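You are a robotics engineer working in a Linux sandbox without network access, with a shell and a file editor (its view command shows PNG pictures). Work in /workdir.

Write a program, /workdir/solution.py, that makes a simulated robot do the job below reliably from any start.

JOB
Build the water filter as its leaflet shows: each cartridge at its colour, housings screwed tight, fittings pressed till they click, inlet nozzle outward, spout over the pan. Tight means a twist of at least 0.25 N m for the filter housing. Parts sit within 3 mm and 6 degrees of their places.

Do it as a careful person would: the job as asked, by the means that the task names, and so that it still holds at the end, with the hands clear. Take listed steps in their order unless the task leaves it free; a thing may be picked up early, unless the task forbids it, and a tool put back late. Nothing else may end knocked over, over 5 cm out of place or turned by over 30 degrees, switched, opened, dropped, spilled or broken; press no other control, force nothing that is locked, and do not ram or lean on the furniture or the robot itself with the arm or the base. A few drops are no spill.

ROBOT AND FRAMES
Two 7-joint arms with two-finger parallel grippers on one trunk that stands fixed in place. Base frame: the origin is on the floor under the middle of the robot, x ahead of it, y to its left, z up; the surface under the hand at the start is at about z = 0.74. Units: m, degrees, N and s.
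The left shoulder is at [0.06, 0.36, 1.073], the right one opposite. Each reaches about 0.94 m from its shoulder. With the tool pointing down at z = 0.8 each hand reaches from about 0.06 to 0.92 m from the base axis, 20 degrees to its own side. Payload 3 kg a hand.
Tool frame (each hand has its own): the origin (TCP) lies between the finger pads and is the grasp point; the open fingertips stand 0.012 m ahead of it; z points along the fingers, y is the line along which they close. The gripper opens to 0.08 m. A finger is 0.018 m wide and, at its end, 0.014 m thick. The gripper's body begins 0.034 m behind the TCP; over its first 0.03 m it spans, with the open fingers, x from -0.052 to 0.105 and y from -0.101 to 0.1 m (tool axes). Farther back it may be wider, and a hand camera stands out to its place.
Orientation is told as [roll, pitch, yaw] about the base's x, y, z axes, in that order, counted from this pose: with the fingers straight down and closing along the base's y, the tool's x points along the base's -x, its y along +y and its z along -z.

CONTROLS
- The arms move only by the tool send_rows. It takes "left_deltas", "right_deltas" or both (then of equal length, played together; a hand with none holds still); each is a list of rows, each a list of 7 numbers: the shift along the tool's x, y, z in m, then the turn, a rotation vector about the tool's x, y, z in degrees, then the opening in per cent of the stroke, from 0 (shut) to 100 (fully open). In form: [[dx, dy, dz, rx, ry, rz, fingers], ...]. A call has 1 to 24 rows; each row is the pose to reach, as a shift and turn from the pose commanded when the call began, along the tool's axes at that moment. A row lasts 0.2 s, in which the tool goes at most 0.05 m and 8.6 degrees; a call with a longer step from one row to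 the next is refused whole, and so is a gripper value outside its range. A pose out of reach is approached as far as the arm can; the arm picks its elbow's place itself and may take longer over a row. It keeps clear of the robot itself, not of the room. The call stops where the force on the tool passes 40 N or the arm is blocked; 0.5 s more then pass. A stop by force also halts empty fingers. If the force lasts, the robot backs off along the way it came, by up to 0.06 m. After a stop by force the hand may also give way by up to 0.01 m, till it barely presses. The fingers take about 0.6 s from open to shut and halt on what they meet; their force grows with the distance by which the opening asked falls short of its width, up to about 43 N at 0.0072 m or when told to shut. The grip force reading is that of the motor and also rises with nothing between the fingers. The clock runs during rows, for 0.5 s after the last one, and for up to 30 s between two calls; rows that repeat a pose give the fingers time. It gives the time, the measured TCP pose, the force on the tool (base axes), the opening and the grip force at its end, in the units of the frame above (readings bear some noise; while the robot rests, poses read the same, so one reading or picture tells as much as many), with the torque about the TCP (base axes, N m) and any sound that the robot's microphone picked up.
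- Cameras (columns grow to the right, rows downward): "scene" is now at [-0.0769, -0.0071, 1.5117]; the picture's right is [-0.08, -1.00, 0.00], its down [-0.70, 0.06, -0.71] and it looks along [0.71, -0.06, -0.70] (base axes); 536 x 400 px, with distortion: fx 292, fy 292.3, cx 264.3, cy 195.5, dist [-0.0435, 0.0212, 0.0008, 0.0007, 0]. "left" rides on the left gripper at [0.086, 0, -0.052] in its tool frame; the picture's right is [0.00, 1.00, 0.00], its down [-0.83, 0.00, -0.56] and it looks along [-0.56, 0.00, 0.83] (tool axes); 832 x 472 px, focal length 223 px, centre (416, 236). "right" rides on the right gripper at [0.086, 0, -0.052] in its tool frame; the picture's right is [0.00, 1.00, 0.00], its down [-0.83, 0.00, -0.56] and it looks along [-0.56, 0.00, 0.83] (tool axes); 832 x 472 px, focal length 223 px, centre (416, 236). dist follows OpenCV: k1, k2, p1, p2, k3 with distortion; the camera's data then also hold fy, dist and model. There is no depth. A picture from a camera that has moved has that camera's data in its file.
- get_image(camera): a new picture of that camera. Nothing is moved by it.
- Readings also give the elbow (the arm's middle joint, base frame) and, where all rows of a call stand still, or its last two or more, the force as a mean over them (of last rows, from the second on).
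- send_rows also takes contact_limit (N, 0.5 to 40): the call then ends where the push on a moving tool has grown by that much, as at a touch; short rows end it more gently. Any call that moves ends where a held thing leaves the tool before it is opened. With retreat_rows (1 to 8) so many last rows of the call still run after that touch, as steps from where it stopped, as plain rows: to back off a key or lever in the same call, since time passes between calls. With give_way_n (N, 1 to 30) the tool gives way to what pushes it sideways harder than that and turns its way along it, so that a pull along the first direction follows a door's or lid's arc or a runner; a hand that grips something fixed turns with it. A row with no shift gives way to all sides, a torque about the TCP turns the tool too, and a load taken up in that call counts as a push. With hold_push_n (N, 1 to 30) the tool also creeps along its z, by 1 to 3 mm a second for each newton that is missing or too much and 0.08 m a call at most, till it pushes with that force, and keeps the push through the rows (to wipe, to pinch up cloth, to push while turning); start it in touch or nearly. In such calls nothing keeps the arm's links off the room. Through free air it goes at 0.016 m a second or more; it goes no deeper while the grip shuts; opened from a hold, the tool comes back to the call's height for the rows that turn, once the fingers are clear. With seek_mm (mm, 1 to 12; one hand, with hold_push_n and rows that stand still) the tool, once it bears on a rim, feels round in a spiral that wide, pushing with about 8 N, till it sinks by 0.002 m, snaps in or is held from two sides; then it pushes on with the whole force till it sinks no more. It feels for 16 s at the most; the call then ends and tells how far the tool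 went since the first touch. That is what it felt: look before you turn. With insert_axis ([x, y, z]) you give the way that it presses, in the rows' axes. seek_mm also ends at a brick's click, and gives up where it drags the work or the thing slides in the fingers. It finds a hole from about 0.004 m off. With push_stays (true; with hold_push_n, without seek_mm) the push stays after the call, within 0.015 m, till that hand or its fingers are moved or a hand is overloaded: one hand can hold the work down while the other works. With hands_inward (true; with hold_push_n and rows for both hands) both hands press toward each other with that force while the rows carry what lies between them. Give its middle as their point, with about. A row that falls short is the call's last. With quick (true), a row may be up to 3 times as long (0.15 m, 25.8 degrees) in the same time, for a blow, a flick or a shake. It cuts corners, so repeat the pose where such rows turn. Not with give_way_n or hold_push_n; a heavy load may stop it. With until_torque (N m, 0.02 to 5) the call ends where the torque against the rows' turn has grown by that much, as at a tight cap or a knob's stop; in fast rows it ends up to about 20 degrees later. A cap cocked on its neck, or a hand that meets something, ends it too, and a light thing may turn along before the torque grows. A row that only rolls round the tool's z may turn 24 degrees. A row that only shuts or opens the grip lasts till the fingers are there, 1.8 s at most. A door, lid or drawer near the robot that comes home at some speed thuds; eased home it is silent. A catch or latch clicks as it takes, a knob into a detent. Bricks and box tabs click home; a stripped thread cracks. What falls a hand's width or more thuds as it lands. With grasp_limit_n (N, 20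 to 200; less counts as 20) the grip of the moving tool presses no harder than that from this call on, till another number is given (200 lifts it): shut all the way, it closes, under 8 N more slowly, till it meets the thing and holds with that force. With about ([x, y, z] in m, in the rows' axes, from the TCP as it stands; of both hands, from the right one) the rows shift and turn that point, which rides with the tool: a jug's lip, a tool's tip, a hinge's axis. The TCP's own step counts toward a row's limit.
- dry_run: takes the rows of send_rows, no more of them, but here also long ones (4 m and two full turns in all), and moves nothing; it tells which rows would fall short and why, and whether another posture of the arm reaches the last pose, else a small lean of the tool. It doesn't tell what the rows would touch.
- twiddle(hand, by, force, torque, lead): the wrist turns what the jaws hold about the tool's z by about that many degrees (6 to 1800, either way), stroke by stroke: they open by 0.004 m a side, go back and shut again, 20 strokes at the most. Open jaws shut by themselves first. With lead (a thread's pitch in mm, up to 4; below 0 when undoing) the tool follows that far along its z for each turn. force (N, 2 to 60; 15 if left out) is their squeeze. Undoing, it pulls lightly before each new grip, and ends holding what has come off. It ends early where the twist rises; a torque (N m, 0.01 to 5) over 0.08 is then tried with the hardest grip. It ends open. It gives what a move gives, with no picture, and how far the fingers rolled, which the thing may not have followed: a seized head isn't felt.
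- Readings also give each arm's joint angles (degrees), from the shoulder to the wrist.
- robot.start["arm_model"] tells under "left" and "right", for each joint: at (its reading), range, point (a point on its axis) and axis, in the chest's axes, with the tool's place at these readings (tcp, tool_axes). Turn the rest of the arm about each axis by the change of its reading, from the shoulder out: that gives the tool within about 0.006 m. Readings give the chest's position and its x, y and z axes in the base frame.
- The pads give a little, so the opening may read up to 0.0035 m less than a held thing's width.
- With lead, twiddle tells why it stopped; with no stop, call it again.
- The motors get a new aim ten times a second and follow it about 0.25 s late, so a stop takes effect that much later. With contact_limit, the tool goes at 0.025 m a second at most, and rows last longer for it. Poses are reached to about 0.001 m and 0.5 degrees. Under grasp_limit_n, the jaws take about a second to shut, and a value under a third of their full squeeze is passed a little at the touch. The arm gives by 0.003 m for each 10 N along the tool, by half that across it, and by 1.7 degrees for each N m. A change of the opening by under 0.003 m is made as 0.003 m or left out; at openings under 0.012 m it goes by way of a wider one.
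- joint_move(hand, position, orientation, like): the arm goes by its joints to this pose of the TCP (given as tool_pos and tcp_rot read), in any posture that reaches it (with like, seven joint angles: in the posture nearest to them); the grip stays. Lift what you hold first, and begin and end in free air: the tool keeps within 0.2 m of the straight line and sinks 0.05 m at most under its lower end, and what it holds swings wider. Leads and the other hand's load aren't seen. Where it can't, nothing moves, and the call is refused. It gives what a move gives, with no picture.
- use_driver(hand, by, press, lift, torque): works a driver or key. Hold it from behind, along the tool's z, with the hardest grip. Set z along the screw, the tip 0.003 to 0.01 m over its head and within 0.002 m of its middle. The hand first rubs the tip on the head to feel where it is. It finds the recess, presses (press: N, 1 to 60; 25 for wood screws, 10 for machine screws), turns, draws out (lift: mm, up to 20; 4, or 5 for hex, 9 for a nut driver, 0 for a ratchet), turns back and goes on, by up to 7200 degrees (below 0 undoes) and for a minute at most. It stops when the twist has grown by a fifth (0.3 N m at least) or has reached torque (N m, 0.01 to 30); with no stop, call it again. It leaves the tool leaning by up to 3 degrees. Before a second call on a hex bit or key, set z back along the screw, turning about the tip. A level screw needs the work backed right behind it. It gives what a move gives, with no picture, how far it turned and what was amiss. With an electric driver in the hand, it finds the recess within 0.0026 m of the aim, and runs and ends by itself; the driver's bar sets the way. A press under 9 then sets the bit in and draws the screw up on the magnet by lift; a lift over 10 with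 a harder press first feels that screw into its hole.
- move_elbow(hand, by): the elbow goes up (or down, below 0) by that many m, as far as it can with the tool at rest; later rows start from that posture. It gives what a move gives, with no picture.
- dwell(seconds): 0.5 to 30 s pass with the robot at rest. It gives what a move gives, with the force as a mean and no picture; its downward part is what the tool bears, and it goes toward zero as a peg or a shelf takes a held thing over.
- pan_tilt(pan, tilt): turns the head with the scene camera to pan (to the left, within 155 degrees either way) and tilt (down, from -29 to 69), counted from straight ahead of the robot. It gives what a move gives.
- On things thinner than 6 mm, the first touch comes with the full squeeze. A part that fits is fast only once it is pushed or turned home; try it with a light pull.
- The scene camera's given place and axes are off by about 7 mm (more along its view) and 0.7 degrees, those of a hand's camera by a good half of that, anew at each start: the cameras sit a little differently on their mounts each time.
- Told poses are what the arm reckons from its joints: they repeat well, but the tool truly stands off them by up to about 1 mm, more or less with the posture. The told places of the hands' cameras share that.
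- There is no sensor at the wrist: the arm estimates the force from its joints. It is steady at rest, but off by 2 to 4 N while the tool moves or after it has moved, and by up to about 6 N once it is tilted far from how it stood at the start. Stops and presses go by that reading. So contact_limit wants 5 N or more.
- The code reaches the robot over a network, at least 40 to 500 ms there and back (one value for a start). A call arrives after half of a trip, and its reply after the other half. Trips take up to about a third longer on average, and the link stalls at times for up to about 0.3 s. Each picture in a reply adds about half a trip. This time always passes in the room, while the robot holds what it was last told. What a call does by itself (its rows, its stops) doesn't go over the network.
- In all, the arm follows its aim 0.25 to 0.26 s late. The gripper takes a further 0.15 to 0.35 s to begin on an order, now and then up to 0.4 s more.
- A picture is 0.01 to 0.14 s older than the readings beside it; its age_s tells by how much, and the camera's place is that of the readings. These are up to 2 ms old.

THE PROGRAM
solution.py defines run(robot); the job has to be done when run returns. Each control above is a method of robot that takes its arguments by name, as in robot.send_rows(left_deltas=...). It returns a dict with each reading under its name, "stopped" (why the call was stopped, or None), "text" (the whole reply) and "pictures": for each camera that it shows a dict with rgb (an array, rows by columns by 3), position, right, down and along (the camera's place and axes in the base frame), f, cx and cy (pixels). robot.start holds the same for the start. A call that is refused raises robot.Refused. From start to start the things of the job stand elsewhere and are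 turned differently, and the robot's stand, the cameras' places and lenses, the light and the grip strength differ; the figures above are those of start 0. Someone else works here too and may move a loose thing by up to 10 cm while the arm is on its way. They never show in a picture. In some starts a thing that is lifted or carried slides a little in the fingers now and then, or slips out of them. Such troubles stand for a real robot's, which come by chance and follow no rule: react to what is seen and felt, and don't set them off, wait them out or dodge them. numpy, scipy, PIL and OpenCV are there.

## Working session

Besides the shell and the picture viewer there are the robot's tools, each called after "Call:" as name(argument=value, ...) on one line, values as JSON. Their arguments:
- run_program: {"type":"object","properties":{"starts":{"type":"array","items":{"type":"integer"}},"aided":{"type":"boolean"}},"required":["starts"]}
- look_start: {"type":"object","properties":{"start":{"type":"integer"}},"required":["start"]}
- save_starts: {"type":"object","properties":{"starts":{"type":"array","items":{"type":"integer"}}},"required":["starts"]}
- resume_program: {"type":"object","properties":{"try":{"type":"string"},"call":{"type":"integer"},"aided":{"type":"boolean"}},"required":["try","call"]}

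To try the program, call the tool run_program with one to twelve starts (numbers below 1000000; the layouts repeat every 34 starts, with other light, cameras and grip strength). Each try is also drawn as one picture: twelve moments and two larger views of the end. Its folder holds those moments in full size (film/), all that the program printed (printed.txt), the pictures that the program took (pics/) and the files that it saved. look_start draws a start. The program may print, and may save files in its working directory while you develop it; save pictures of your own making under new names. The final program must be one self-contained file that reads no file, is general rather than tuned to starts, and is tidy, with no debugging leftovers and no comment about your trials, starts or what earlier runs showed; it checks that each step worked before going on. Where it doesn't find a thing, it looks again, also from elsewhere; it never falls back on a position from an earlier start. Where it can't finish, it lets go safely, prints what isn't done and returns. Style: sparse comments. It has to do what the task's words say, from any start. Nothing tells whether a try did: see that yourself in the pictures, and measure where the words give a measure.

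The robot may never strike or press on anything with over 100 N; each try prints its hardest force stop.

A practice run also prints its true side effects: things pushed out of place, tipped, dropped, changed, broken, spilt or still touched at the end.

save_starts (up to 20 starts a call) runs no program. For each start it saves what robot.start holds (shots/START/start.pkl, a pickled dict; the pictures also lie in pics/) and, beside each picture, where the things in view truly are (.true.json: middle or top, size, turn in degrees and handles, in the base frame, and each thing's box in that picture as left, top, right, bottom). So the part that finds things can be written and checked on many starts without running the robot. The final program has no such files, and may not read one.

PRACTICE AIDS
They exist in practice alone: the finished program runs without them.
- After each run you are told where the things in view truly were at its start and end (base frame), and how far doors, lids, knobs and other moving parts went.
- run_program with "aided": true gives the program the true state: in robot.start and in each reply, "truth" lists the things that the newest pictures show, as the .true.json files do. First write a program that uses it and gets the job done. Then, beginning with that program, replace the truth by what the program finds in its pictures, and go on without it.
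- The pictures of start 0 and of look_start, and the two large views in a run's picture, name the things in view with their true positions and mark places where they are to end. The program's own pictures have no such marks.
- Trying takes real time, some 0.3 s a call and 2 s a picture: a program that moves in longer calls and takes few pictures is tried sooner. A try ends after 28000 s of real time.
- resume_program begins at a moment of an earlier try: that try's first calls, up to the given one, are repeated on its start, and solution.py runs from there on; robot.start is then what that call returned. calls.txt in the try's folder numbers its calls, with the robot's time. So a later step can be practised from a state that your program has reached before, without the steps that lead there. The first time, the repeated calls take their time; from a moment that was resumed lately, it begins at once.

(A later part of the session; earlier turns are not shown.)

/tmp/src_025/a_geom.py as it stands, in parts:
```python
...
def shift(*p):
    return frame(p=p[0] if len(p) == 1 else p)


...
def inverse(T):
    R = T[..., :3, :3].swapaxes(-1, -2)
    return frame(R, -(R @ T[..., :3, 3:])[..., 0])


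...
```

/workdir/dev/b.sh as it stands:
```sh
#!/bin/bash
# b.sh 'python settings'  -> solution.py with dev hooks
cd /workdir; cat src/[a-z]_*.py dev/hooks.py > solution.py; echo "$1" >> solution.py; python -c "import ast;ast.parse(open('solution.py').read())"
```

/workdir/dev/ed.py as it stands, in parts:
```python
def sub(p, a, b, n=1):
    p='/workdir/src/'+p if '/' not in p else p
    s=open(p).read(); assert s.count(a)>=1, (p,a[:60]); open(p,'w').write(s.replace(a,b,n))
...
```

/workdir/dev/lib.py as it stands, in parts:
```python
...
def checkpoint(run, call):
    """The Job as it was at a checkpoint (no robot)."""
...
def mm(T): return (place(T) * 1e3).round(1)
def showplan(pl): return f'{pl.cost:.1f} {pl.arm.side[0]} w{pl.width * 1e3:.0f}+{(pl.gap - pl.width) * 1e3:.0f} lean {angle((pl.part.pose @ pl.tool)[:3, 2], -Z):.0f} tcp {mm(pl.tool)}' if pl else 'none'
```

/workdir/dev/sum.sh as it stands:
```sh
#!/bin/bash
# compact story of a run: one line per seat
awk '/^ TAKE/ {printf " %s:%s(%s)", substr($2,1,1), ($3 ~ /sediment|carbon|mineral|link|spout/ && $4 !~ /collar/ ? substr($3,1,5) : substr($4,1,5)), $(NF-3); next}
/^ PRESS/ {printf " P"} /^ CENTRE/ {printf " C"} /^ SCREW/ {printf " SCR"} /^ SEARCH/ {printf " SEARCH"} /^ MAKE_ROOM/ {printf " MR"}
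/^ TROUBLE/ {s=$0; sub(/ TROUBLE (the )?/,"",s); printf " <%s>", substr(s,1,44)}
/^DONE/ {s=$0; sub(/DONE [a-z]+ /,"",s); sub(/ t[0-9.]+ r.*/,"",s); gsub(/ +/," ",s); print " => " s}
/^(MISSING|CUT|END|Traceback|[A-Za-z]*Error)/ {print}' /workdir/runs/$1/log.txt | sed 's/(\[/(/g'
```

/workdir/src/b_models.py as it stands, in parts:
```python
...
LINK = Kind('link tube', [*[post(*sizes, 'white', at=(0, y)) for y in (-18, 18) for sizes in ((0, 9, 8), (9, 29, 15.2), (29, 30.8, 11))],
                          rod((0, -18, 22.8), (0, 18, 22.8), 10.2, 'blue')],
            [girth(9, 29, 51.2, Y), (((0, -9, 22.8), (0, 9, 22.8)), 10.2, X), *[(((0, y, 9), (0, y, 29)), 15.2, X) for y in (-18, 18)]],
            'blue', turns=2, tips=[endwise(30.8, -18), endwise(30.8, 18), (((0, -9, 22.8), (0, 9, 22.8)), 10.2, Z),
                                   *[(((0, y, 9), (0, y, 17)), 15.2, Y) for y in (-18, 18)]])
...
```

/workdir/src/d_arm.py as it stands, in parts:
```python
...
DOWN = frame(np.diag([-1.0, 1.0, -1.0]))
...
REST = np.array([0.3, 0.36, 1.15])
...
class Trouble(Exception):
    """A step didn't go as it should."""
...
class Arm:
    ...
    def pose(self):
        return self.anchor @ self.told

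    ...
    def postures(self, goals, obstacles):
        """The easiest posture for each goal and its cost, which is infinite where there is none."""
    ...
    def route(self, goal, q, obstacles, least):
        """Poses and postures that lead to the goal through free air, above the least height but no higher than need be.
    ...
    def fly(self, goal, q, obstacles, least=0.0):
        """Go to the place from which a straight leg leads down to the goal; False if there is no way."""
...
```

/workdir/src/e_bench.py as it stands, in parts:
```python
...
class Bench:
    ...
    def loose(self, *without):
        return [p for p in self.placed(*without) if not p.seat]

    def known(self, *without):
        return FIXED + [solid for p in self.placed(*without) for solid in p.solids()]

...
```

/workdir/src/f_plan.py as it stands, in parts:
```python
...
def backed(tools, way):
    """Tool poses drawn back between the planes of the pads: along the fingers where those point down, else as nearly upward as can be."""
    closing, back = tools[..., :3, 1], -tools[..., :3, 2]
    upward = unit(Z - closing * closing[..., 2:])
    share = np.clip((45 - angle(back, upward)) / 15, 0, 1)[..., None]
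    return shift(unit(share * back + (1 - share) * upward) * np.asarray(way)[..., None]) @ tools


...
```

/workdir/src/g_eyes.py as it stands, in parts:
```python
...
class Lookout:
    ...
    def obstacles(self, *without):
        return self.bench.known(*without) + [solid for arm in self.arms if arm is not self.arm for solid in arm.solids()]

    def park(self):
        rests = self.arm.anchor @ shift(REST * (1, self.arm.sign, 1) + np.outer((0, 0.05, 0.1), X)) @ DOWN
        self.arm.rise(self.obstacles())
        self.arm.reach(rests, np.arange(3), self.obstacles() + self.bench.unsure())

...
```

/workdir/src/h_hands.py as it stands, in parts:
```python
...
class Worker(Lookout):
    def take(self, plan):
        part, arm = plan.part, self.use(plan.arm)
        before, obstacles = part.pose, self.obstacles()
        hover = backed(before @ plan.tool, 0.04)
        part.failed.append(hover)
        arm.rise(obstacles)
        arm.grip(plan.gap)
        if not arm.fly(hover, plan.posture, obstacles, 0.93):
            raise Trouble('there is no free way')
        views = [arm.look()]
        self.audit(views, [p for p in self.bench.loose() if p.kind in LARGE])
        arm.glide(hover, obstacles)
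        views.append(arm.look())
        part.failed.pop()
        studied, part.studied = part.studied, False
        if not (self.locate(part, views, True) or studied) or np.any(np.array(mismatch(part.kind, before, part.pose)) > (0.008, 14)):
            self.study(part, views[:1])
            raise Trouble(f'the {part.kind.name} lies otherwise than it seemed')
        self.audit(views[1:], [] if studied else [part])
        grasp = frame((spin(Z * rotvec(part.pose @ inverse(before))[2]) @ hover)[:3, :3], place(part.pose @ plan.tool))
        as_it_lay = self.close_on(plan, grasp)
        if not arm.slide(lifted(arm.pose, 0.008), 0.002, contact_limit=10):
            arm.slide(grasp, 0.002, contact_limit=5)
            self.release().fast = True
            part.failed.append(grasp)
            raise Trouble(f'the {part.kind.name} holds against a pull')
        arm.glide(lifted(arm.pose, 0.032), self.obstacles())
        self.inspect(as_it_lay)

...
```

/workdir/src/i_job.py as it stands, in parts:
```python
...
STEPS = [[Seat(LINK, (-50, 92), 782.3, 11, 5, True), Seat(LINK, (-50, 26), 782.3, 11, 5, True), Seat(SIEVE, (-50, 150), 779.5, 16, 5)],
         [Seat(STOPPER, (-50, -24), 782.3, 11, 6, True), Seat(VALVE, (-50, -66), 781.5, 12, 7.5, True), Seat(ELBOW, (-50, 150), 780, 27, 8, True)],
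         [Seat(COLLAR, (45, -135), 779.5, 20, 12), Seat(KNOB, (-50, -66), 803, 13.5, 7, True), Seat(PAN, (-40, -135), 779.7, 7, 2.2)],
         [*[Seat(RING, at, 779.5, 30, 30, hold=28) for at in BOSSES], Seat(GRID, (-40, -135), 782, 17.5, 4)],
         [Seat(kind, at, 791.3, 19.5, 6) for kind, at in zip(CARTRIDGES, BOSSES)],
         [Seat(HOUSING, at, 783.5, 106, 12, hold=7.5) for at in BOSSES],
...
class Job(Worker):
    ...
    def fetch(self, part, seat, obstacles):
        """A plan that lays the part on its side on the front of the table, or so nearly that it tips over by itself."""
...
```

```bash
cd /workdir; cat > /tmp/e1.py <<'E'
from ed import sub, span
sub('h_hands.py', """        if not arm.fly(hover, plan.posture, obstacles, 0.93):
            raise Trouble('there is no free way')
""", """        if not arm.fly(hover, plan.posture, obstacles, 0.93):
            self.park()
            if not arm.fly(hover, plan.posture, obstacles, 0.93):
                raise Trouble('there is no free way')
""")
E
dev/py /tmp/e1.py
cat > dev/t11.py <<'E'
from lib import *
job=checkpoint('025_start16',104); seat=STEPS[0][0]; parts=[p for p in job.bench.loose() if p.kind is LINK]
p=min(parts,key=lambda q:q.pose[0,3])
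pl=job.fetch(p,seat,job.bench.known(p)); arm=job.arm=pl.arm; arm.opening=arm.gap=pl.gap; O=job.obstacles(); hover=backed(p.pose@pl.tool,0.04)
print(showplan(pl), np.degrees(pl.posture).round(), np.degrees(arm.q).round())
print('direct', arm.route(hover,pl.posture,O,0.93)[0] is not None)
rest=arm.anchor@shift(REST*(1,arm.sign,1))@DOWN
q,c=arm.postures(rest[None],O); print(np.degrees(q).round(),c)
print('park', arm.route(rest,q[0],O,0)[0] is not None)
arm.q=q[0]; arm.told=inverse(arm.anchor)@rest
r=arm.route(hover,pl.posture,O,0.93); print('from park', r[0] is not None and [mm(x) for x in r[0]])
E
dev/py dev/t11.py; cat src/b_models.py
```

```text
10.3 r w51+10 lean 26 tcp [-5.  -3.6 13.5] [  -8.   84.   61.   55.  -45.   53. -201.] [ 30.  50. -12.  73.  61.  43. 115.]
direct False
[[ -2. -61.   1. 155.   1.  87.  -1.]] [0.397]
park True
from park [array([-328.2, -305.2, 1150.8]), array([168.7,  40.6, 940. ])]


# The things. Places are in the frame of the filter's base: origin under its middle, z from the floor.

TABLE = 0.740
BOSSES = [(40, 125), (40, 40), (40, -45)]
RING_STANDS = [(-45, 340), (-45, 250), (50, -365)]


def tray(x, y, wall, zs, colour, at=(0, 0)):
    sides = [block((s * (x - wall), s * x), (-y, y), zs, colour) for s in (-1, 1)]
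    sides += [block((wall - x, x - wall), (s * (y - wall), s * y), zs, colour) for s in (-1, 1)]
    return moved(shift(at[0] / 1e3, at[1] / 1e3, 0), sides)


SOCKETS = [post(780, 793, 18.5, 'grey', 12, (-50, 150)),
           *[post(780, 791.3, 16.5, 'grey', 8.6, (-50, y)) for y in (110, 74, 44, 8, -24)],
           post(780, 791.4, 21.6, 'grey', 12.5, (-50, -66)), post(780, 797, 18.4, 'grey', 8.8, (45, -135)),
           *tray(34, 32, 3, (780, 784.4), 'grey', (-40, -135))]
MOUNTS = [solid for at in BOSSES for solid in (post(780, 791.7, 42.4, 'white', at=at), post(791.7, 808, 12.7, 'white', at=at))]
LABELS = [block((-5.75, 5.75), (y - 27.5, y + 27.5), (779.9, 780.3), colour)
          for (_, y), colour in zip(BOSSES, ('white', 'black', 'orange'))]
SLAB = [block((-81, 81), (-176, 176), (749, 779), 'any'), block((-79, 79), (-174, 174), (770, 780), 'pale')]
BOARD = [block((-90, 180), (-421, 421), (700, 749), 'board'),
         *[post(749, 760.5, 21, 'board', 8, (143, y)) for y in (128, 92, 48, 12, -45)],
         post(749, 761.2, 25, 'board', 12, (143, -110)), post(749, 767.5, 18, 'board', 8, (154.7, -184.8)),
         *[solid for (x, y), d, w in [(at, 42.6, 28) for at in RING_STANDS] + [((135, -330), 18, 18)]
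           for solid in (post(749, 760, d, 'board', at=(x, y)), block((x - 5, x + 5), (y - w, y + w), (749, 758), 'board'))]]
MARKS = SOCKETS + LABELS + BOARD[1:8]
ROOM = [block((-500, 500), (-660, 640), (600, 740), 'table'),
        block((0, 30), (-900, 900), (0, 310), 'any').moved(shift(0.239, 0, TABLE) @ turn(Y, 30)),
        block((-600, 600), (635, 800), (0, 2000), 'any'),
        block((-74, 169), (-660, -441), (740, 820), 'any'), block((-107, 202), (-660, -474), (740, 840), 'any'),
        *[post(740, 820, 66, 'any', at=(x, -474)) for x in (-74, 169)]]
FIXED = ROOM + BOARD + SLAB + SOCKETS + MOUNTS + LABELS


def fingers(gap):
    g = gap * 500
    return [block((-x, x), (s * (g + y0), s * (g + y1)), zs, 'any') for s in (-1, 1) for x, y0, y1, zs in
            ((9, 0, 14, (-7, 12)), (10, 4, 19, (-14, -7)), (10.5, 5, 23, (-22, -14)), (10.5, 5, 26.5, (-40, -22)))]


def pads(gap):
    return [block((-9, 9), (s * gap * 500, s * (gap * 500 + 9)), (-5.2, 8.9), 'black') for s in (-1, 1)]


PALM = [block((-19, 19), (-99, 99), (-55, -41), 'any'), block((-23, 23), (-102, 102), (-112, -50), 'any'),
        block((-14, 14), (-93, 93), (-42, -34), 'any'), block((-31, 31), (-60, 60), (-112, -62), 'any'),
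        block((-52, 0), (-19, 19), (-82, -46), 'any'),
        block((-10, 10), (-16, 16), (-26, -3.5), 'any').moved(shift(0.086, 0, -0.052) @ turn(Y, -34.3)),
        rod((28, 0, -95), (90, 0, -70), 24, 'any'), post(-170, -110, 92, 'any'),
        *[rod((0, 0, -138), (40, y, -138), 50, 'any') for y in (-95, 95)]]
PALM_IN_VIEW = block((-19, 19), (-99, 99), (-55, -31), 'any')


def sphere_points(n):
    k = np.arange(n) + 0.5
    z, a = 1 - 2 * k / n, k * np.pi * (3 - 5 ** 0.5)
    return np.c_[np.sqrt(1 - z * z) * np.cos(a), np.sqrt(1 - z * z) * np.sin(a), z]


DIRECTIONS = sphere_points(160)


class Kind:
    """What a part looks like and how it can be held. It is written upright on z = 0 and kept about its middle.

    turns is how many places round z look alike (0: all); with ends, it is the same upside down; one of flats is up when it lies.
    A grip is two ends of the line that the pads press on, the width there, and the closing axis (None: any across z).
    tips are grips that only do for carrying it somewhere, look is its shape to the eye where the solids are too rough for that.
    key is the colour that gives it away, upright how much likelier it stands than not, homes the stands made for it.
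    """

    def __init__(self, name, solids, grips=(), key='', turns=0, ends=False, flats=(X, -X), upright=0.0, homes=(), tips=(), look=()):
        self.name, self.key, self.turns, self.ends, self.flats, self.upright = name, key, turns, ends, unit(np.array(flats)), upright
        heights = np.vstack([s.outline(X, 1)[0] for s in solids])[:, 2]
        self.middle = (heights.min() + heights.max()) / 2
        self.solids = moved(shift(0, 0, -self.middle), solids)
        self.grips, self.tips = ([(np.array(line) / 1e3 - Z * self.middle, width / 1e3, axis) for line, width, axis in g] for g in (grips, tips))
        self.homes = [self.standing(*home) for home in homes]
        self.seen = moved(shift(0, 0, -self.middle), look) or [s for s in self.solids if s.colour != 'clear']
        step = np.sqrt(sum(norm(s.patches(0.01)[1]).sum() for s in self.seen) / 300)
        pieces = [(*s.patches(step), s.colour) for s in self.seen]
        points, areas = np.vstack([p for p, _, _ in pieces]), np.vstack([a for _, a, _ in pieces])
        outer = distance(self.seen, points + unit(areas) * 3e-4) > 0
        self.points, self.areas = points[outer].astype(np.float32), areas[outer].astype(np.float32)
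        self.colours = np.concatenate([[c] * len(p) for p, _, c in pieces])[outer]
        lifted = self.points + unit(self.areas) * 3e-4
        self.open_to = np.isinf(cast(self.seen, lifted, DIRECTIONS[:, None]))
        self.cloud = Cloud(self.solids, max(0.003, step))
        self.radius = norm(self.cloud.points).max()

    def standing(self, x, y, z, yaw=0):
        return shift(x / 1e3, y / 1e3, z / 1e3 + self.middle) @ turn(Z, yaw)

    def levelled(self, pose):
        """The nearest pose in which the part could stand or lie on a level top."""
        up = pose[2, :3]
        sides = self.flats if self.turns else [unit(up * (1, 1, 0))]
        return pose @ swing(max([Z, -Z, *sides], key=lambda side: side @ up), up)

    def alike(self, pose):
        """Poses in which the part looks the same."""
        poses = pose @ turn(Z, np.arange(0, 360, 360 / (self.turns or 12)))
        return np.vstack([poses, poses @ turn(X, 180)]) if self.ends else poses

    def nearest(self, pose, other):
        """The pose that looks like the first and is turned least from the other."""
        pose = min(self.alike(pose), key=lambda T: norm(rotvec(T @ inverse(other))))
        return pose if self.turns else frame((swing(other[:3, 2], pose[:3, 2]) @ other)[:3, :3], place(pose))


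def girth(z0, z1, width, axis=None):
    return ((0, 0, z0), (0, 0, z1)), width, axis


def endwise(height, y=0):
    return ((0, y - 2.5, height / 2), (0, y + 2.5, height / 2)), height, Z


def wall(way, slant):
    middle, along = way * 24.2 + Z * 2, unit(Z + way * slant) * 2
    return (middle - along, middle + along), 6.5, unit(way - Z * slant)


def cartridge(name, body, caps):
    return Kind(name + ' cartridge', [post(0, 4, 32.6, caps, 14.5), post(4, 91, 32, body, 14.5), post(91, 95, 32.6, caps, 14.5)],
                [girth(4, 91, 32)], body, ends=True)


ARCH = [(0, 0, 39.5), (0, 0, 122.5), (-3.5, 0, 135.5), (-13, 0, 146.5), (-26, 0, 151.2), (-62, 0, 152.5), (-74, 0, 149.5),
        (-83, 0, 140), (-85.8, 0, 128.5), (-85.9, 0, 111.5)]
SPOUT = Kind('spout', [post(0, 0.8, 6, 'metal'), post(0.8, 16.5, 7.9, 'metal'), post(16.5, 39.5, 18.1, 'metal'),
                       *[rod(a, b, 9, 'metal') for a, b in zip(ARCH, ARCH[1:])]],
             [girth(42.5, 122.5, 9, Y), girth(42.5, 122.5, 9, X), (((0, 0, 117.5), (-4, 0, 137.5)), 9, Y)],
             'metal', turns=1, flats=[(0.02, side, -0.04) for side in (1, -1)], homes=[(154.7, -184.8, 751.5, 13)])
LINK = Kind('link tube', [*[post(*sizes, 'white', at=(0, y)) for y in (-18, 18) for sizes in ((0, 9, 8), (9, 29, 15.2), (29, 30.8, 11))],
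                          rod((0, -18, 22.8), (0, 18, 22.8), 10.2, 'blue')],
            [girth(9, 29, 51.2, Y), (((0, -9, 22.8), (0, 9, 22.8)), 10.2, X), *[(((0, y, 9), (0, y, 29)), 15.2, X) for y in (-18, 18)]],
            'blue', turns=2, tips=[endwise(30.8, -18), endwise(30.8, 18), (((0, -9, 22.8), (0, 9, 22.8)), 10.2, Z),
                                   *[(((0, y, 9), (0, y, 17)), 15.2, Y) for y in (-18, 18)]])
SIEVE = Kind('inlet sieve', [post(0, 26, 11, 'red')], [girth(0, 26, 11)], 'red', ends=True, tips=[endwise(26)])
VALVE = Kind('tap valve', [post(0, 10.3, 12, 'brass'), post(10.3, 21.7, 17.6, 'brass'), post(21.7, 32, 7.5, 'brass')],
             [girth(10.3, 21.7, 17.6)], 'brass', tips=[endwise(32)])
STOPPER = Kind('flush stopper', [post(0, 9, 8, 'black'), post(9, 24.7, 15.6, 'black')], [girth(9, 24.7, 15.6)], 'black',
               tips=[endwise(24.7)])
ELBOW = Kind('inlet elbow', [post(0, 28, 27, 'white', 20), post(28, 37.5, 27, 'white'), post(37.5, 40, 22.5, 'white'),
                             rod((0, 10, 32), (0, 27, 32), 13, 'white'), rod((0, 27, 32), (0, 30.7, 32), 11, 'red')],
             [girth(0, 37.5, 27), (((0, 8.6, 27), (0, 8.6, 37)), 44.2, Y)], 'white', turns=1,
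             flats=[(side, -0.28, 0) for side in (1, -1)], upright=0.1, tips=[endwise(40)])
COLLAR = Kind('spout collar', [post(0, 5.5, 33, 'metal', 19.6), post(5.5, 9, 28, 'metal', 19.6)], [girth(0, 5.5, 33)],
              'metal', upright=0.15, homes=[(135, -330, 758)])
PAN = Kind('drip pan', [block((-27.4, 27.4), (-25.3, 25.3), (0, 2.5), 'black'), *tray(29.7, 27.6, 2.3, (0, 18), 'black')],
           [girth(0, 18, 56, Y), girth(0, 18, 60, X)], 'black', turns=2, upright=0.15)
KNOB = Kind('tap knob', [post(0, 11, 29.5, 'blue', 8), post(11, 15, 29.5, 'blue'), post(15, 17, 26.5, 'blue')],
            [girth(0, 15, 29.5)], 'blue', upright=0.15)
HOOP = circle(1, 1, 20) * 25.7 + Z * 2
RING = Kind('sealing ring', [post(0, 4, 54.4, 'black', 45.2)], [wall(way, slant) for way in circle(1, 1, 24) for slant in (0, 0.33, -0.33)],
            'black', ends=True, homes=[(x, y, 758) for x, y in RING_STANDS],
            look=[rod(a, b, 5, 'black') for a, b in zip(HOOP, np.roll(HOOP, 1, 0))])
GRID = Kind('drip grid', [*[block((x - 2, x + 2), (-24, 24), (10, 12.5), 'metal') for x in range(-24, 25, 8)],
                          *[block((-26, 26), (s * 20, s * 23.5), (0, 10), 'metal') for s in (-1, 1)],
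                          block((-10, 10), (-1.25, 1.25), (12.5, 24.5), 'metal')],
            [girth(12.5, 24.5, 2.5, Y), girth(0, 12.5, 48, Y)], 'metal', turns=2, upright=0.1)
CARTRIDGES = [cartridge('sediment', 'white', 'blue'), cartridge('carbon', 'black', 'white'), cartridge('mineral', 'orange', 'white')]
HOUSING = Kind('filter housing', [post(0, 14, 55.3, 'blue', 46), post(14, 104.4, 51, 'clear', 46),
                                  post(104.4, 118, 55.3, 'blue'), post(118, 121, 51, 'blue')],
               [girth(104.4, 118, 55.3), girth(22, 103, 51)], 'blue')
```

```bash
cd /workdir
dev/b.sh 'TROUBLES=15'; rm -rf /tmp/src_030; cp -r src /tmp/src_030; df -h /workdir | tail -1
```

```text
/dev/vda        252G  8.0G   74G  10% /
```

Call:
run_program(starts=[1,3,4,6,8,10,12,16,17,18])

```text
start 1: the program ran to its end; ended at 2007 s after 1033 calls; force stops 0; side effects: none; picture: runs/030_start1/film.png
truly, at the start (base frame, m): sealing ring middle [0.583, 0.335, 0.76], turned -90.0 degrees; sediment cartridge middle [0.668, 0.32, 0.796], turned -172.0 degrees; sealing ring middle [0.583, 0.245, 0.76], turned -90.0 degrees; carbon cartridge middle [0.668, 0.224, 0.796], turned -90.0 degrees; sealing ring middle [0.678, -0.37, 0.76], turned -90.0 degrees; mineral cartridge middle [0.727, 0.38, 0.796], turned 10.0 degrees; inlet sieve middle [0.803, -0.33, 0.762], turned -160.0 degrees; drip pan middle [0.593, -0.25, 0.758], turned -90.0 degrees; drip grid middle [0.431, -0.213, 0.752], turned -154.0 degrees; spout collar middle [0.763, -0.335, 0.762], turned -90.0 degrees; filter housing middle [0.811, 0.35, 0.774], turned -103.0 degrees; filter housing middle [0.807, 0.269, 0.776], turned 0.0 degrees; filter housing middle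 [0.852, 0.126, 0.767], turned 0.0 degrees; link tube middle [0.826, -0.121, 0.751], turned -111.0 degrees; link tube middle [0.804, 0.025, 0.756], turned -94.0 degrees; inlet elbow middle [0.699, -0.279, 0.76], turned -115.0 degrees
truly, at the end (base frame, m): sealing ring middle [0.668, 0.12, 0.781], turned -92.0 degrees; sediment cartridge middle [0.668, 0.119, 0.838], turned 170.0 degrees; carbon cartridge middle [0.668, 0.034, 0.838], turned -95.0 degrees; mineral cartridge middle [0.667, -0.05, 0.838], turned -32.0 degrees; drip pan middle [0.589, -0.139, 0.788], turned -90.0 degrees; drip grid middle [0.59, -0.139, 0.795], turned -90.0 degrees; spout collar middle [0.672, -0.14, 0.783], turned -60.0 degrees; filter housing middle [0.668, -0.05, 0.843], turned 48.0 degrees; filter housing middle [0.668, 0.035, 0.843], turned -22.0 degrees; filter housing middle [0.669, 0.12, 0.843], turned 101.0 degrees; link tube middle [0.578, 0.087, 0.798], turned -90.0 degrees; link tube middle [0.578, 0.021, 0.798], turned 90.0 degrees; inlet elbow middle [0.579, 0.154, 0.799], turned -91.0 degrees; flush stopper middle [0.578, -0.029, 0.795], turned -154.0 degrees; tap knob middle [0.578, -0.071, 0.811], turned -168.0 degrees; filter spout middle [0.632, -0.14, 0.86], turned -90.0 degrees

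start 3: the program ran to its end; ended at 3264 s after 1537 calls; force stops 0; side effects: none; picture: runs/030_start3/film.png
truly, at the start (base frame, m): sealing ring middle [0.583, 0.335, 0.76], turned -90.0 degrees; sediment cartridge middle [0.678, 0.279, 0.796], turned 88.0 degrees; sealing ring middle [0.583, 0.245, 0.76], turned -90.0 degrees; carbon cartridge middle [0.668, 0.224, 0.796], turned -90.0 degrees; sealing ring middle [0.678, -0.37, 0.76], turned -90.0 degrees; mineral cartridge middle [0.668, 0.36, 0.796], turned -90.0 degrees; inlet sieve middle [0.735, -0.272, 0.762], turned -149.0 degrees; drip pan middle [0.437, -0.148, 0.749], turned 105.0 degrees; drip grid middle [0.531, -0.348, 0.757], turned 180.0 degrees; spout collar middle [0.763, -0.335, 0.762], turned -90.0 degrees; filter housing middle [0.734, 0.38, 0.775], turned 90.0 degrees; filter housing middle [0.759, 0.255, 0.776], turned 0.0 degrees; filter housing middle [0.765, 0.184, 0.809], turned -90.0 degrees; link tube middle [0.833, 0.034, 0.747], turned -103.0 degrees; link tube middle [0.747, 0.003, 0.756], turned 103.0 degrees; inlet elbow middle [0.819, -0.393, 0.754], turned -7.0 degrees
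truly, at the end (base frame, m): sealing ring middle [0.67, 0.12, 0.781], turned -118.0 degrees; sediment cartridge middle [0.669, 0.12, 0.838], turned 68.0 degrees; sealing ring middle [0.669, 0.036, 0.781], turned -92.0 degrees; carbon cartridge middle [0.669, 0.035, 0.838], turned -116.0 degrees; sealing ring middle [0.669, -0.049, 0.781], turned -58.0 degrees; mineral cartridge middle [0.669, -0.05, 0.838], turned -130.0 degrees; drip pan middle [0.589, -0.139, 0.788], turned 89.0 degrees; drip grid middle [0.589, -0.139, 0.795], turned 89.0 degrees; spout collar middle [0.674, -0.139, 0.783], turned -83.0 degrees; filter housing middle [0.669, -0.05, 0.843], turned 28.0 degrees; filter housing middle [0.67, 0.035, 0.843], turned 26.0 degrees; filter housing middle [0.67, 0.12, 0.843], turned 88.0 degrees; link tube middle [0.58, 0.022, 0.798], turned 90.0 degrees; link tube middle [0.58, 0.088, 0.798], turned 90.0 degrees; inlet elbow middle [0.579, 0.155, 0.799], turned -90.0 degrees; flush stopper middle [0.579, -0.028, 0.795], turned -133.0 degrees

start 4: the program ran to its end; ended at 2776 s after 1249 calls; force stops 0; side effects: none; picture: runs/030_start4/film.png
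truly, at the start (base frame, m): sealing ring middle [0.583, 0.385, 0.76], turned -90.0 degrees; sediment cartridge middle [0.661, 0.332, 0.796], turned 87.0 degrees; sealing ring middle [0.583, 0.295, 0.76], turned -90.0 degrees; carbon cartridge middle [0.668, 0.274, 0.796], turned -90.0 degrees; sealing ring middle [0.678, -0.32, 0.76], turned -90.0 degrees; mineral cartridge middle [0.668, 0.41, 0.796], turned -90.0 degrees; inlet sieve middle [0.725, -0.354, 0.762], turned 33.0 degrees; drip pan middle [0.614, -0.233, 0.758], turned 25.0 degrees; drip grid middle [0.423, -0.133, 0.752], turned -95.0 degrees; spout collar middle [0.763, -0.285, 0.762], turned -90.0 degrees; filter housing middle [0.777, 0.444, 0.775], turned 90.0 degrees; filter housing middle [0.756, 0.351, 0.776], turned -1.0 degrees; filter housing middle [0.841, 0.215, 0.768], turned -10.0 degrees; link tube middle [0.761, -0.1, 0.756], turned 171.0 degrees; link tube middle [0.751, 0.062, 0.756], turned -117.0 degrees; inlet elbow middle [0.789, -0.226, 0.76], turned -161.0 degrees
truly, at the end (base frame, m): sealing ring middle [0.669, 0.17, 0.781], turned -118.0 degrees; sediment cartridge middle [0.668, 0.17, 0.838], turned 60.0 degrees; sealing ring middle [0.669, 0.085, 0.781], turned -118.0 degrees; carbon cartridge middle [0.668, 0.085, 0.838], turned -129.0 degrees; mineral cartridge middle [0.669, 0.0, 0.838], turned -145.0 degrees; drip pan middle [0.59, -0.089, 0.788], turned 90.0 degrees; drip grid middle [0.591, -0.089, 0.795], turned -90.0 degrees; spout collar middle [0.673, -0.09, 0.783], turned -60.0 degrees; filter housing middle [0.669, 0.17, 0.843], turned -129.0 degrees; filter housing middle [0.669, 0.085, 0.843], turned -60.0 degrees; filter housing middle [0.669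, 0.0, 0.843], turned 166.0 degrees; link tube middle [0.579, 0.137, 0.798], turned 90.0 degrees; link tube middle [0.579, 0.071, 0.798], turned 90.0 degrees; inlet elbow middle [0.579, 0.204, 0.799], turned -89.0 degrees; flush stopper middle [0.579, 0.021, 0.795], turned -54.0 degrees; tap knob middle [0.579, -0.02, 0.811], turned -13.0 degrees

start 6: the program ran to its end; ended at 2121 s after 1082 calls; force stops 0; side effects: none; picture: runs/030_start6/film.png
truly, at the start (base frame, m): sealing ring middle [0.633, 0.235, 0.76], turned -90.0 degrees; sediment cartridge middle [0.735, 0.179, 0.796], turned -161.0 degrees; sealing ring middle [0.633, 0.145, 0.76], turned -90.0 degrees; carbon cartridge middle [0.718, 0.124, 0.796], turned -90.0 degrees; sealing ring middle [0.728, -0.47, 0.76], turned -90.0 degrees; mineral cartridge middle [0.722, 0.287, 0.796], turned -111.0 degrees; inlet sieve middle [0.871, -0.479, 0.753], turned 176.0 degrees; drip pan middle [0.557, -0.337, 0.754], turned 113.0 degrees; drip grid middle [0.62, -0.506, 0.761], turned 15.0 degrees; spout collar middle [0.813, -0.435, 0.762], turned -90.0 degrees; filter housing middle [0.796, 0.261, 0.776], turned -142.0 degrees; filter housing middle [0.798, 0.163, 0.776], turned 31.0 degrees; filter housing middle [0.885, 0.045, 0.771], turned -12.0 degrees; link tube middle [0.865, -0.149, 0.752], turned 131.0 degrees; link tube middle [0.874, -0.208, 0.752], turned -171.0 degrees; inlet elbow middle [0.728, -0.346, 0.769], turned -90.0 degrees
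truly, at the end (base frame, m): sealing ring middle [0.719, -0.15, 0.781], turned -148.0 degrees; sediment cartridge middle [0.719, 0.019, 0.838], turned -173.0 degrees; sealing ring middle [0.719, 0.02, 0.781], turned -59.0 degrees; carbon cartridge middle [0.719, -0.066, 0.838], turned -128.0 degrees; sealing ring middle [0.719, -0.066, 0.781], turned -55.0 degrees; mineral cartridge middle [0.719, -0.151, 0.838], turned -131.0 degrees; drip pan middle [0.64, -0.24, 0.788], turned 90.0 degrees; drip grid middle [0.641, -0.24, 0.795], turned 90.0 degrees; spout collar middle [0.724, -0.24, 0.783], turned -30.0 degrees; filter housing middle [0.719, -0.15, 0.843], turned 10.0 degrees; filter housing middle [0.719, -0.065, 0.843], turned -11.0 degrees; filter housing middle [0.719, 0.02, 0.843], turned 95.0 degrees; link tube middle [0.629, -0.079, 0.798], turned 90.0 degrees; link tube middle [0.629, -0.013, 0.798], turned 90.0 degrees; inlet elbow middle [0.629, 0.054, 0.799], turned -90.0 degrees; flush stopper middle [0.629, -0.129, 0.795], turned -82.0 degrees

start 8: the program ran to its end; ended at 2417 s after 1170 calls; force stops 0; side effects: none; picture: runs/030_start8/film.png
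truly, at the start (base frame, m): sealing ring middle [0.583, 0.285, 0.76], turned -90.0 degrees; sediment cartridge middle [0.652, 0.242, 0.796], turned -165.0 degrees; sealing ring middle [0.583, 0.195, 0.76], turned -90.0 degrees; carbon cartridge middle [0.668, 0.174, 0.796], turned -90.0 degrees; sealing ring middle [0.678, -0.42, 0.76], turned -90.0 degrees; mineral cartridge middle [0.659, 0.329, 0.796], turned 134.0 degrees; inlet sieve middle [0.628, -0.454, 0.762], turned -22.0 degrees; drip pan middle [0.519, -0.331, 0.755], turned -127.0 degrees; drip grid middle [0.537, -0.416, 0.757], turned -6.0 degrees; spout collar middle [0.763, -0.385, 0.762], turned -90.0 degrees; filter housing middle [0.788, 0.31, 0.775], turned 0.0 degrees; filter housing middle [0.765, 0.222, 0.809], turned -90.0 degrees; filter housing middle [0.765, 0.134, 0.809], turned -90.0 degrees; link tube middle [0.838, -0.241, 0.747], turned 79.0 degrees; link tube middle [0.741, 0.042, 0.756], turned 54.0 degrees; inlet elbow middle [0.652, -0.333, 0.76], turned -1.0 degrees
truly, at the end (base frame, m): sediment cartridge middle [0.668, 0.07, 0.838], turned 171.0 degrees; sealing ring middle [0.669, -0.015, 0.781], turned -93.0 degrees; carbon cartridge middle [0.669, -0.015, 0.838], turned -151.0 degrees; mineral cartridge middle [0.668, -0.101, 0.838], turned 106.0 degrees; drip pan middle [0.589, -0.19, 0.788], turned -90.0 degrees; drip grid middle [0.59, -0.19, 0.795], turned 90.0 degrees; spout collar middle [0.673, -0.19, 0.783], turned -60.0 degrees; filter housing middle [0.668, -0.1, 0.843], turned -12.0 degrees; filter housing middle [0.669, 0.07, 0.843], turned 60.0 degrees; filter housing middle [0.669, -0.015, 0.843], turned 84.0 degrees; link tube middle [0.579,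 -0.029, 0.798], turned -90.0 degrees; link tube middle [0.579, 0.037, 0.798], turned 90.0 degrees; inlet elbow middle [0.579, 0.104, 0.799], turned -91.0 degrees; flush stopper middle [0.579, -0.079, 0.795], turned -92.0 degrees; tap knob middle [0.578, -0.121, 0.811], turned 150.0 degrees; filter spout middle [0.632, -0.189, 0.86], turned -92.0 degrees

start 10: the program ran to its end; ended at 1874 s after 964 calls; force stops 0; side effects: none; picture: runs/030_start10/film.png
truly, at the start (base frame, m): sealing ring middle [0.583, 0.285, 0.76], turned -90.0 degrees; sediment cartridge middle [0.704, 0.234, 0.796], turned -72.0 degrees; sealing ring middle [0.583, 0.195, 0.76], turned -90.0 degrees; carbon cartridge middle [0.668, 0.174, 0.796], turned -90.0 degrees; sealing ring middle [0.678, -0.42, 0.76], turned -90.0 degrees; mineral cartridge middle [0.676, 0.34, 0.796], turned -68.0 degrees; inlet sieve middle [0.817, -0.464, 0.753], turned -92.0 degrees; drip pan middle [0.433, -0.211, 0.749], turned 172.0 degrees; drip grid middle [0.618, -0.34, 0.761], turned 118.0 degrees; spout collar middle [0.763, -0.385, 0.762], turned -90.0 degrees; filter housing middle [0.766, 0.345, 0.775], turned 0.0 degrees; filter housing middle [0.822, 0.235, 0.773], turned 0.0 degrees; filter housing middle [0.765, 0.134, 0.809], turned -90.0 degrees; link tube middle [0.837, -0.002, 0.747], turned -133.0 degrees; link tube middle [0.772, 0.054, 0.764], turned -165.0 degrees; inlet elbow middle [0.678, -0.296, 0.769], turned -90.0 degrees
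truly, at the end (base frame, m): sealing ring middle [0.669, 0.07, 0.781], turned -126.0 degrees; sediment cartridge middle [0.669, 0.07, 0.838], turned -92.0 degrees; sealing ring middle [0.668, -0.015, 0.781], turned -90.0 degrees; carbon cartridge middle [0.668, -0.015, 0.838], turned -99.0 degrees; sealing ring middle [0.668, -0.1, 0.781], turned -87.0 degrees; mineral cartridge middle [0.667, -0.1, 0.838], turned -112.0 degrees; drip pan middle [0.587, -0.188, 0.788], turned 89.0 degrees; drip grid middle [0.588, -0.189, 0.795], turned 90.0 degrees; spout collar middle [0.671, -0.19, 0.783], turned -60.0 degrees; filter housing middle [0.668, -0.015, 0.843], turned 24.0 degrees; filter housing middle [0.667, -0.1, 0.843], turned 15.0 degrees; filter housing middle [0.669, 0.07, 0.843], turned 80.0 degrees; link tube middle [0.578, -0.028, 0.798], turned 89.0 degrees; link tube middle [0.579, 0.038, 0.798], turned 89.0 degrees; inlet elbow middle [0.58, 0.105, 0.799], turned -92.0 degrees; flush stopper middle [0.578, -0.078, 0.795], turned -119.0 degrees

start 12: the program ran to its end; ended at 3269 s after 1574 calls; force stops 0; side effects: none; picture: runs/030_start12/film.png
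truly, at the start (base frame, m): sealing ring middle [0.583, 0.335, 0.76], turned -90.0 degrees; sediment cartridge middle [0.665, 0.277, 0.796], turned -70.0 degrees; sealing ring middle [0.583, 0.245, 0.76], turned -90.0 degrees; carbon cartridge middle [0.668, 0.224, 0.796], turned -90.0 degrees; sealing ring middle [0.678, -0.37, 0.76], turned -90.0 degrees; mineral cartridge middle [0.668, 0.36, 0.796], turned -90.0 degrees; inlet sieve middle [0.788, -0.258, 0.762], turned 24.0 degrees; drip pan middle [0.401, -0.225, 0.749], turned -176.0 degrees; drip grid middle [0.451, -0.382, 0.752], turned -114.0 degrees; spout collar middle [0.763, -0.335, 0.762], turned -90.0 degrees; filter housing middle [0.792, 0.383, 0.775], turned 0.0 degrees; filter housing middle [0.78, 0.272, 0.775], turned 0.0 degrees; filter housing middle [0.774, 0.181, 0.776], turned 48.0 degrees; link tube middle [0.794, 0.079, 0.756], turned 77.0 degrees; link tube middle [0.838, -0.198, 0.747], turned 99.0 degrees; inlet elbow middle [0.637, -0.252, 0.76], turned 114.0 degrees
truly, at the end (base frame, m): sealing ring middle [0.668, 0.119, 0.781], turned -119.0 degrees; sediment cartridge middle [0.667, 0.12, 0.838], turned -70.0 degrees; sealing ring middle [0.668, 0.035, 0.781], turned -119.0 degrees; carbon cartridge middle [0.668, 0.035, 0.838], turned -95.0 degrees; sealing ring middle [0.668, -0.05, 0.781], turned -84.0 degrees; mineral cartridge middle [0.668, -0.05, 0.838], turned -136.0 degrees; drip pan middle [0.588, -0.14, 0.788], turned 91.0 degrees; drip grid middle [0.589, -0.139, 0.795], turned -89.0 degrees; spout collar middle [0.674, -0.14, 0.783], turned -66.0 degrees; filter housing middle [0.668, 0.035, 0.843], turned -38.0 degrees; filter housing middle [0.669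, -0.05, 0.843], turned 35.0 degrees; filter housing middle [0.668, 0.12, 0.843], turned -113.0 degrees; link tube middle [0.578, 0.086, 0.798], turned 90.0 degrees; link tube middle [0.578, 0.02, 0.798], turned -89.0 degrees; inlet elbow middle [0.578, 0.153, 0.799], turned -90.0 degrees; flush stopper middle [0.579, -0.03, 0.795], turned -148.0 degrees
cut short

start 16: the program ran to its end; ended at 2720 s after 1361 calls; force stops 0; side effects: none; picture: runs/030_start16/film.png
truly, at the start (base frame, m): sealing ring middle [0.583, 0.285, 0.76], turned -90.0 degrees; sediment cartridge middle [0.668, 0.242, 0.796], turned -90.0 degrees; sealing ring middle [0.583, 0.195, 0.76], turned -90.0 degrees; carbon cartridge middle [0.697, 0.164, 0.796], turned 1.0 degrees; sealing ring middle [0.678, -0.42, 0.76], turned -90.0 degrees; mineral cartridge middle [0.652, 0.297, 0.796], turned -87.0 degrees; inlet sieve middle [0.802, -0.372, 0.762], turned 149.0 degrees; drip pan middle [0.457, -0.216, 0.749], turned -109.0 degrees; drip grid middle [0.563, -0.355, 0.761], turned -77.0 degrees; spout collar middle [0.763, -0.385, 0.762], turned -90.0 degrees; filter housing middle [0.746, 0.334, 0.776], turned 7.0 degrees; filter housing middle [0.765, 0.222, 0.809], turned -90.0 degrees; filter housing middle [0.765, 0.134, 0.809], turned -90.0 degrees; link tube middle [0.805, 0.016, 0.753], turned 29.0 degrees; link tube middle [0.836, 0.08, 0.747], turned -83.0 degrees; inlet elbow middle [0.669, -0.34, 0.76], turned -133.0 degrees
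truly, at the end (base frame, m): sealing ring middle [0.669, -0.015, 0.781], turned -114.0 degrees; sediment cartridge middle [0.669, 0.07, 0.838], turned -129.0 degrees; sealing ring middle [0.669, -0.1, 0.781], turned -118.0 degrees; carbon cartridge middle [0.669, -0.015, 0.838], turned -16.0 degrees; sealing ring middle [0.67, 0.07, 0.781], turned -56.0 degrees; mineral cartridge middle [0.668, -0.1, 0.838], turned -111.0 degrees; drip pan middle [0.589, -0.189, 0.788], turned -90.0 degrees; drip grid middle [0.59, -0.188, 0.795], turned -90.0 degrees; spout collar middle [0.673, -0.19, 0.783], turned 58.0 degrees; filter housing middle [0.669, -0.1, 0.843], turned 18.0 degrees; filter housing middle [0.67, 0.07, 0.843], turned 75.0 degrees; filter housing middle [0.669, -0.015, 0.843], turned 48.0 degrees; link tube middle [0.58, 0.038, 0.798], turned 90.0 degrees; link tube middle [0.579, -0.028, 0.798], turned 90.0 degrees; inlet elbow middle [0.581, 0.104, 0.799], turned -90.0 degrees; flush stopper middle [0.579, -0.078, 0.795], turned 122.0 degrees

start 17: the program ran to its end; ended at 2724 s after 1456 calls; force stops 1, the hardest at 41 N; side effects: none; picture: runs/030_start17/film.png
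truly, at the start (base frame, m): sealing ring middle [0.583, 0.485, 0.76], turned -90.0 degrees; sediment cartridge middle [0.7, 0.425, 0.796], turned 115.0 degrees; sealing ring middle [0.583, 0.395, 0.76], turned -90.0 degrees; carbon cartridge middle [0.668, 0.374, 0.796], turned -90.0 degrees; sealing ring middle [0.678, -0.22, 0.76], turned -90.0 degrees; mineral cartridge middle [0.736, 0.544, 0.796], turned 172.0 degrees; inlet sieve middle [0.697, -0.153, 0.762], turned -29.0 degrees; drip pan middle [0.417, -0.087, 0.749], turned -113.0 degrees; drip grid middle [0.531, -0.242, 0.757], turned -45.0 degrees; spout collar middle [0.763, -0.185, 0.762], turned -90.0 degrees; filter housing middle [0.846, 0.518, 0.768], turned 0.0 degrees; filter housing middle [0.765, 0.422, 0.809], turned -90.0 degrees; filter housing middle [0.852, 0.332, 0.767], turned 0.0 degrees; link tube middle [0.841, 0.219, 0.747], turned -106.0 degrees; link tube middle [0.767, 0.132, 0.756], turned 178.0 degrees; inlet elbow middle [0.632, -0.085, 0.76], turned -8.0 degrees
truly, at the end (base frame, m): sediment cartridge middle [0.667, 0.27, 0.838], turned 98.0 degrees; sealing ring middle [0.668, 0.184, 0.781], turned -89.0 degrees; carbon cartridge middle [0.667, 0.184, 0.838], turned -103.0 degrees; sealing ring middle [0.668, 0.1, 0.781], turned -19.0 degrees; mineral cartridge middle [0.667, 0.099, 0.838], turned 128.0 degrees; drip pan middle [0.59, 0.01, 0.788], turned -90.0 degrees; drip grid middle [0.59, 0.01, 0.795], turned -89.0 degrees; spout collar middle [0.673, 0.01, 0.783], turned -59.0 degrees; filter housing middle [0.668, 0.1, 0.843], turned -106.0 degrees; filter housing middle [0.667, 0.27, 0.843], turned 62.0 degrees; filter housing middle [0.668, 0.185,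 0.843], turned 119.0 degrees; link tube middle [0.578, 0.17, 0.798], turned 90.0 degrees; link tube middle [0.577, 0.236, 0.798], turned 91.0 degrees; inlet elbow middle [0.577, 0.303, 0.799], turned -89.0 degrees; flush stopper middle [0.578, 0.12, 0.795], turned -155.0 degrees; tap valve middle [0.578, 0.078, 0.797], turned -154.0 degrees

start 18: the program ran to its end; ended at 2196 s after 1161 calls; force stops 0; side effects: none; picture: runs/030_start18/film.png
truly, at the start (base frame, m): sealing ring middle [0.583, 0.435, 0.76], turned -90.0 degrees; sediment cartridge middle [0.709, 0.381, 0.796], turned -118.0 degrees; sealing ring middle [0.583, 0.345, 0.76], turned -90.0 degrees; carbon cartridge middle [0.668, 0.324, 0.796], turned -90.0 degrees; sealing ring middle [0.678, -0.27, 0.76], turned -90.0 degrees; mineral cartridge middle [0.733, 0.483, 0.796], turned 49.0 degrees; inlet sieve middle [0.736, -0.295, 0.762], turned -66.0 degrees; drip pan middle [0.593, -0.15, 0.758], turned -90.0 degrees; drip grid middle [0.542, -0.272, 0.761], turned 58.0 degrees; spout collar middle [0.763, -0.235, 0.762], turned -90.0 degrees; filter housing middle [0.813, 0.473, 0.775], turned 43.0 degrees; filter housing middle [0.782, 0.371, 0.776], turned -35.0 degrees; filter housing middle [0.765, 0.284, 0.809], turned -90.0 degrees; link tube middle [0.833, 0.278, 0.747], turned -93.0 degrees; link tube middle [0.82, 0.141, 0.753], turned 108.0 degrees; inlet elbow middle [0.672, -0.209, 0.76], turned 132.0 degrees
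truly, at the end (base frame, m): sealing ring middle [0.668, 0.22, 0.781], turned -89.0 degrees; sediment cartridge middle [0.668, 0.22, 0.838], turned -120.0 degrees; carbon cartridge middle [0.668, 0.135, 0.838], turned -118.0 degrees; mineral cartridge middle [0.668, 0.05, 0.838], turned 8.0 degrees; drip pan middle [0.589, -0.04, 0.788], turned -90.0 degrees; drip grid middle [0.59, -0.04, 0.795], turned 90.0 degrees; spout collar middle [0.673, -0.039, 0.783], turned -45.0 degrees; filter housing middle [0.668, 0.05, 0.843], turned 69.0 degrees; filter housing middle [0.668, 0.135, 0.843], turned -19.0 degrees; filter housing middle [0.668, 0.22, 0.843], turned 71.0 degrees; link tube middle [0.578, 0.121, 0.798], turned 90.0 degrees; link tube middle [0.578, 0.187, 0.798], turned 90.0 degrees; inlet elbow middle [0.578, 0.254, 0.799], turned -89.0 degrees; flush stopper middle [0.578, 0.071, 0.795], turned -119.0 degrees; tap knob middle [0.578, 0.029, 0.811], turned 125.0 degrees; filter spout middle [0.632, -0.041, 0.86], turned -89.0 degrees
```

```bash
cd /workdir; cat dev/brief.sh; dev/brief.sh 030_start1 030_start3 030_start4 030_start6 030_start8 030_start10 030_start12 030_start16 030_start17 030_start18 2>&1 | cut -c1-200
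```

```text
#!/bin/bash
# only the seats that had trouble or extra steps
for r in "$@"; do echo "--- $r"; dev/sum.sh $r | grep -v "^MISSING \[\]" | grep "<\|MR\|SEARCH\| P\| C\|CUT\|END\|Error\|MISSING\|SCR.*SCR" | sed 's/ off \[.*\] turn/ /; s/(c\([0-9]*\))/\1/g; s/part slipped out of the fingers/slip/g; s/filter housing/hous/g; s/arm was stopped on its way: stopped in/stopped/g' | cut -c1-${W:-520}; done
--- 030_start1
 MR f:spout244 f:valve280 d:valve311 => valve  0.0 [c344
 s:elbow344 <place is out of reach> s:elbow377 d:elbow408 => elbow  0.9 [c444
END [c1033 t2006.5 r2298 u413]
--- 030_start3
 MR f:spout180 f:stopp217 d:stopp251 => stopper  0.0 [c283
 d:grid656 <drip grid isn't where it was> SEARCH d:grid708 => grid  0.4 [c745
 s:spout1002 d:spout1041 <spout isn't where it was> SEARCH SEARCH s:spout1441 d:spout1494 =>  2.6 [c1535
END [c1537 t3263.5 r3735 u1278]
--- 030_start4
 d:link39 <link tube doesn't go in> d:link137 => tube  0.0 [c166
 f:stopp304 <flush stopper isn't where it was> SEARCH MR f:spout359 <joint_move was refused: it found no way ther> f:stopp395 d:stopp427 => stopper  0.0 [c460
 f:valve460 <fingers have missed the tap valve> f:valve478 <tap valve lies otherwise than it seemed> f:valve501 d:valve534 P => valve  0.0 [c588
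END [c1248 t2775.8 r2736 u494]
--- 030_start6
 d:colla390 <stopped row 9> d:colla427 => collar  1.0 [c462
 d:pan491 <drip pan doesn't go in> d:pan560 => pan  2.2 [c591
END [c1082 t2120.9 r2469 u450]
--- 030_start8
 f:link40 <fingers have missed the link tube> f:link58 <there is no room for the fingers> f:link69 d:link104 => tube  0.0 [c136
 MR f:spout136 f:link170 s:link202 d:link236 => tube  0.0 [c265
 f:valve359 d:valve389 <tap valve isn't where it was> SEARCH d:valve437 => valve  0.0 [c470
 d:ring669 P => ring  0.2 [c728
 d:spout1107 <there is no room for the fingers> d:spout1119 =>  1.6 [c1167
END [c1170 t2416.5 r2656 u509]
--- 030_start10
 d:colla376 <stopped row 9> d:colla413 => collar  1.5 [c449
END [c964 t1874.2 r2277 u420]
--- 030_start12
 MR f:spout107 f:link142 s:link173 d:link207 => tube  0.0 [c236
 MR s:housi276 f:stopp309 d:stopp342 => stopper  0.0 [c378
 d:spout1022 <spout doesn't go in> SEARCH d:spout1171 <spout isn't where it was> SEARCH MR <spout can't be got at> MR <spout can't be got at> MR <spout can't be got at> MR <spout can't be got at> MR <
END [c1574 t3268.7 r3290 u804]
--- 030_start16
 f:link40 <fingers have missed the link tube> f:link59 <link tube lies otherwise than it seemed> f:link89 d:link123 <stopped row 2> P P d:link192 <link tube holds against a pull> => tube  0.0 [c230
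 MR s:housi230 s:link260 d:link297 => tube  0.0 [c324
 f:stopp356 d:stopp389 <slip> SEARCH s:stopp441 d:stopp479 => stopper  0.0 [c505
 d:grid888 <drip grid doesn't go in> d:grid958 => grid  0.3 [c990
 d:sedim990 <sediment cartridge doesn't go in> d:sedim1061 => cartridge  0.1 [c1093
END [c1361 t2720.1 r2950 u608]
--- 030_start17
 d:link41 <link tube doesn't go in> f:link141 d:link170 <link tube doesn't go in> f:link267 d:link294 => tube  0.0 [c326
 f:link326 <fingers have missed the link tube> f:link345 <link tube lies otherwise than it seemed> f:link369 s:link400 d:link434 => tube  0.0 [c463
 MR f:spout501 f:stopp535 d:stopp566 P => stopper  0.0 [c621
 d:pan835 <drip pan isn't where it was> SEARCH d:pan893 => pan  2.2 [c929
END [c1456 t2723.9 r2811 u509]
--- 030_start18
 MR s:housi109 s:link142 d:link176 => tube  0.0 [c204
 MR f:spout246 <slip> SEARCH f:stopp298 <flush stopper lies otherwise than it seemed> f:stopp322 d:stopp353 => stopper  0.0 [c384
 f:valve384 d:valve415 <slip> SEARCH f:valve463 d:valve493 => valve  0.0 [c524
END [c1161 t2195.5 r2606 u496]
```

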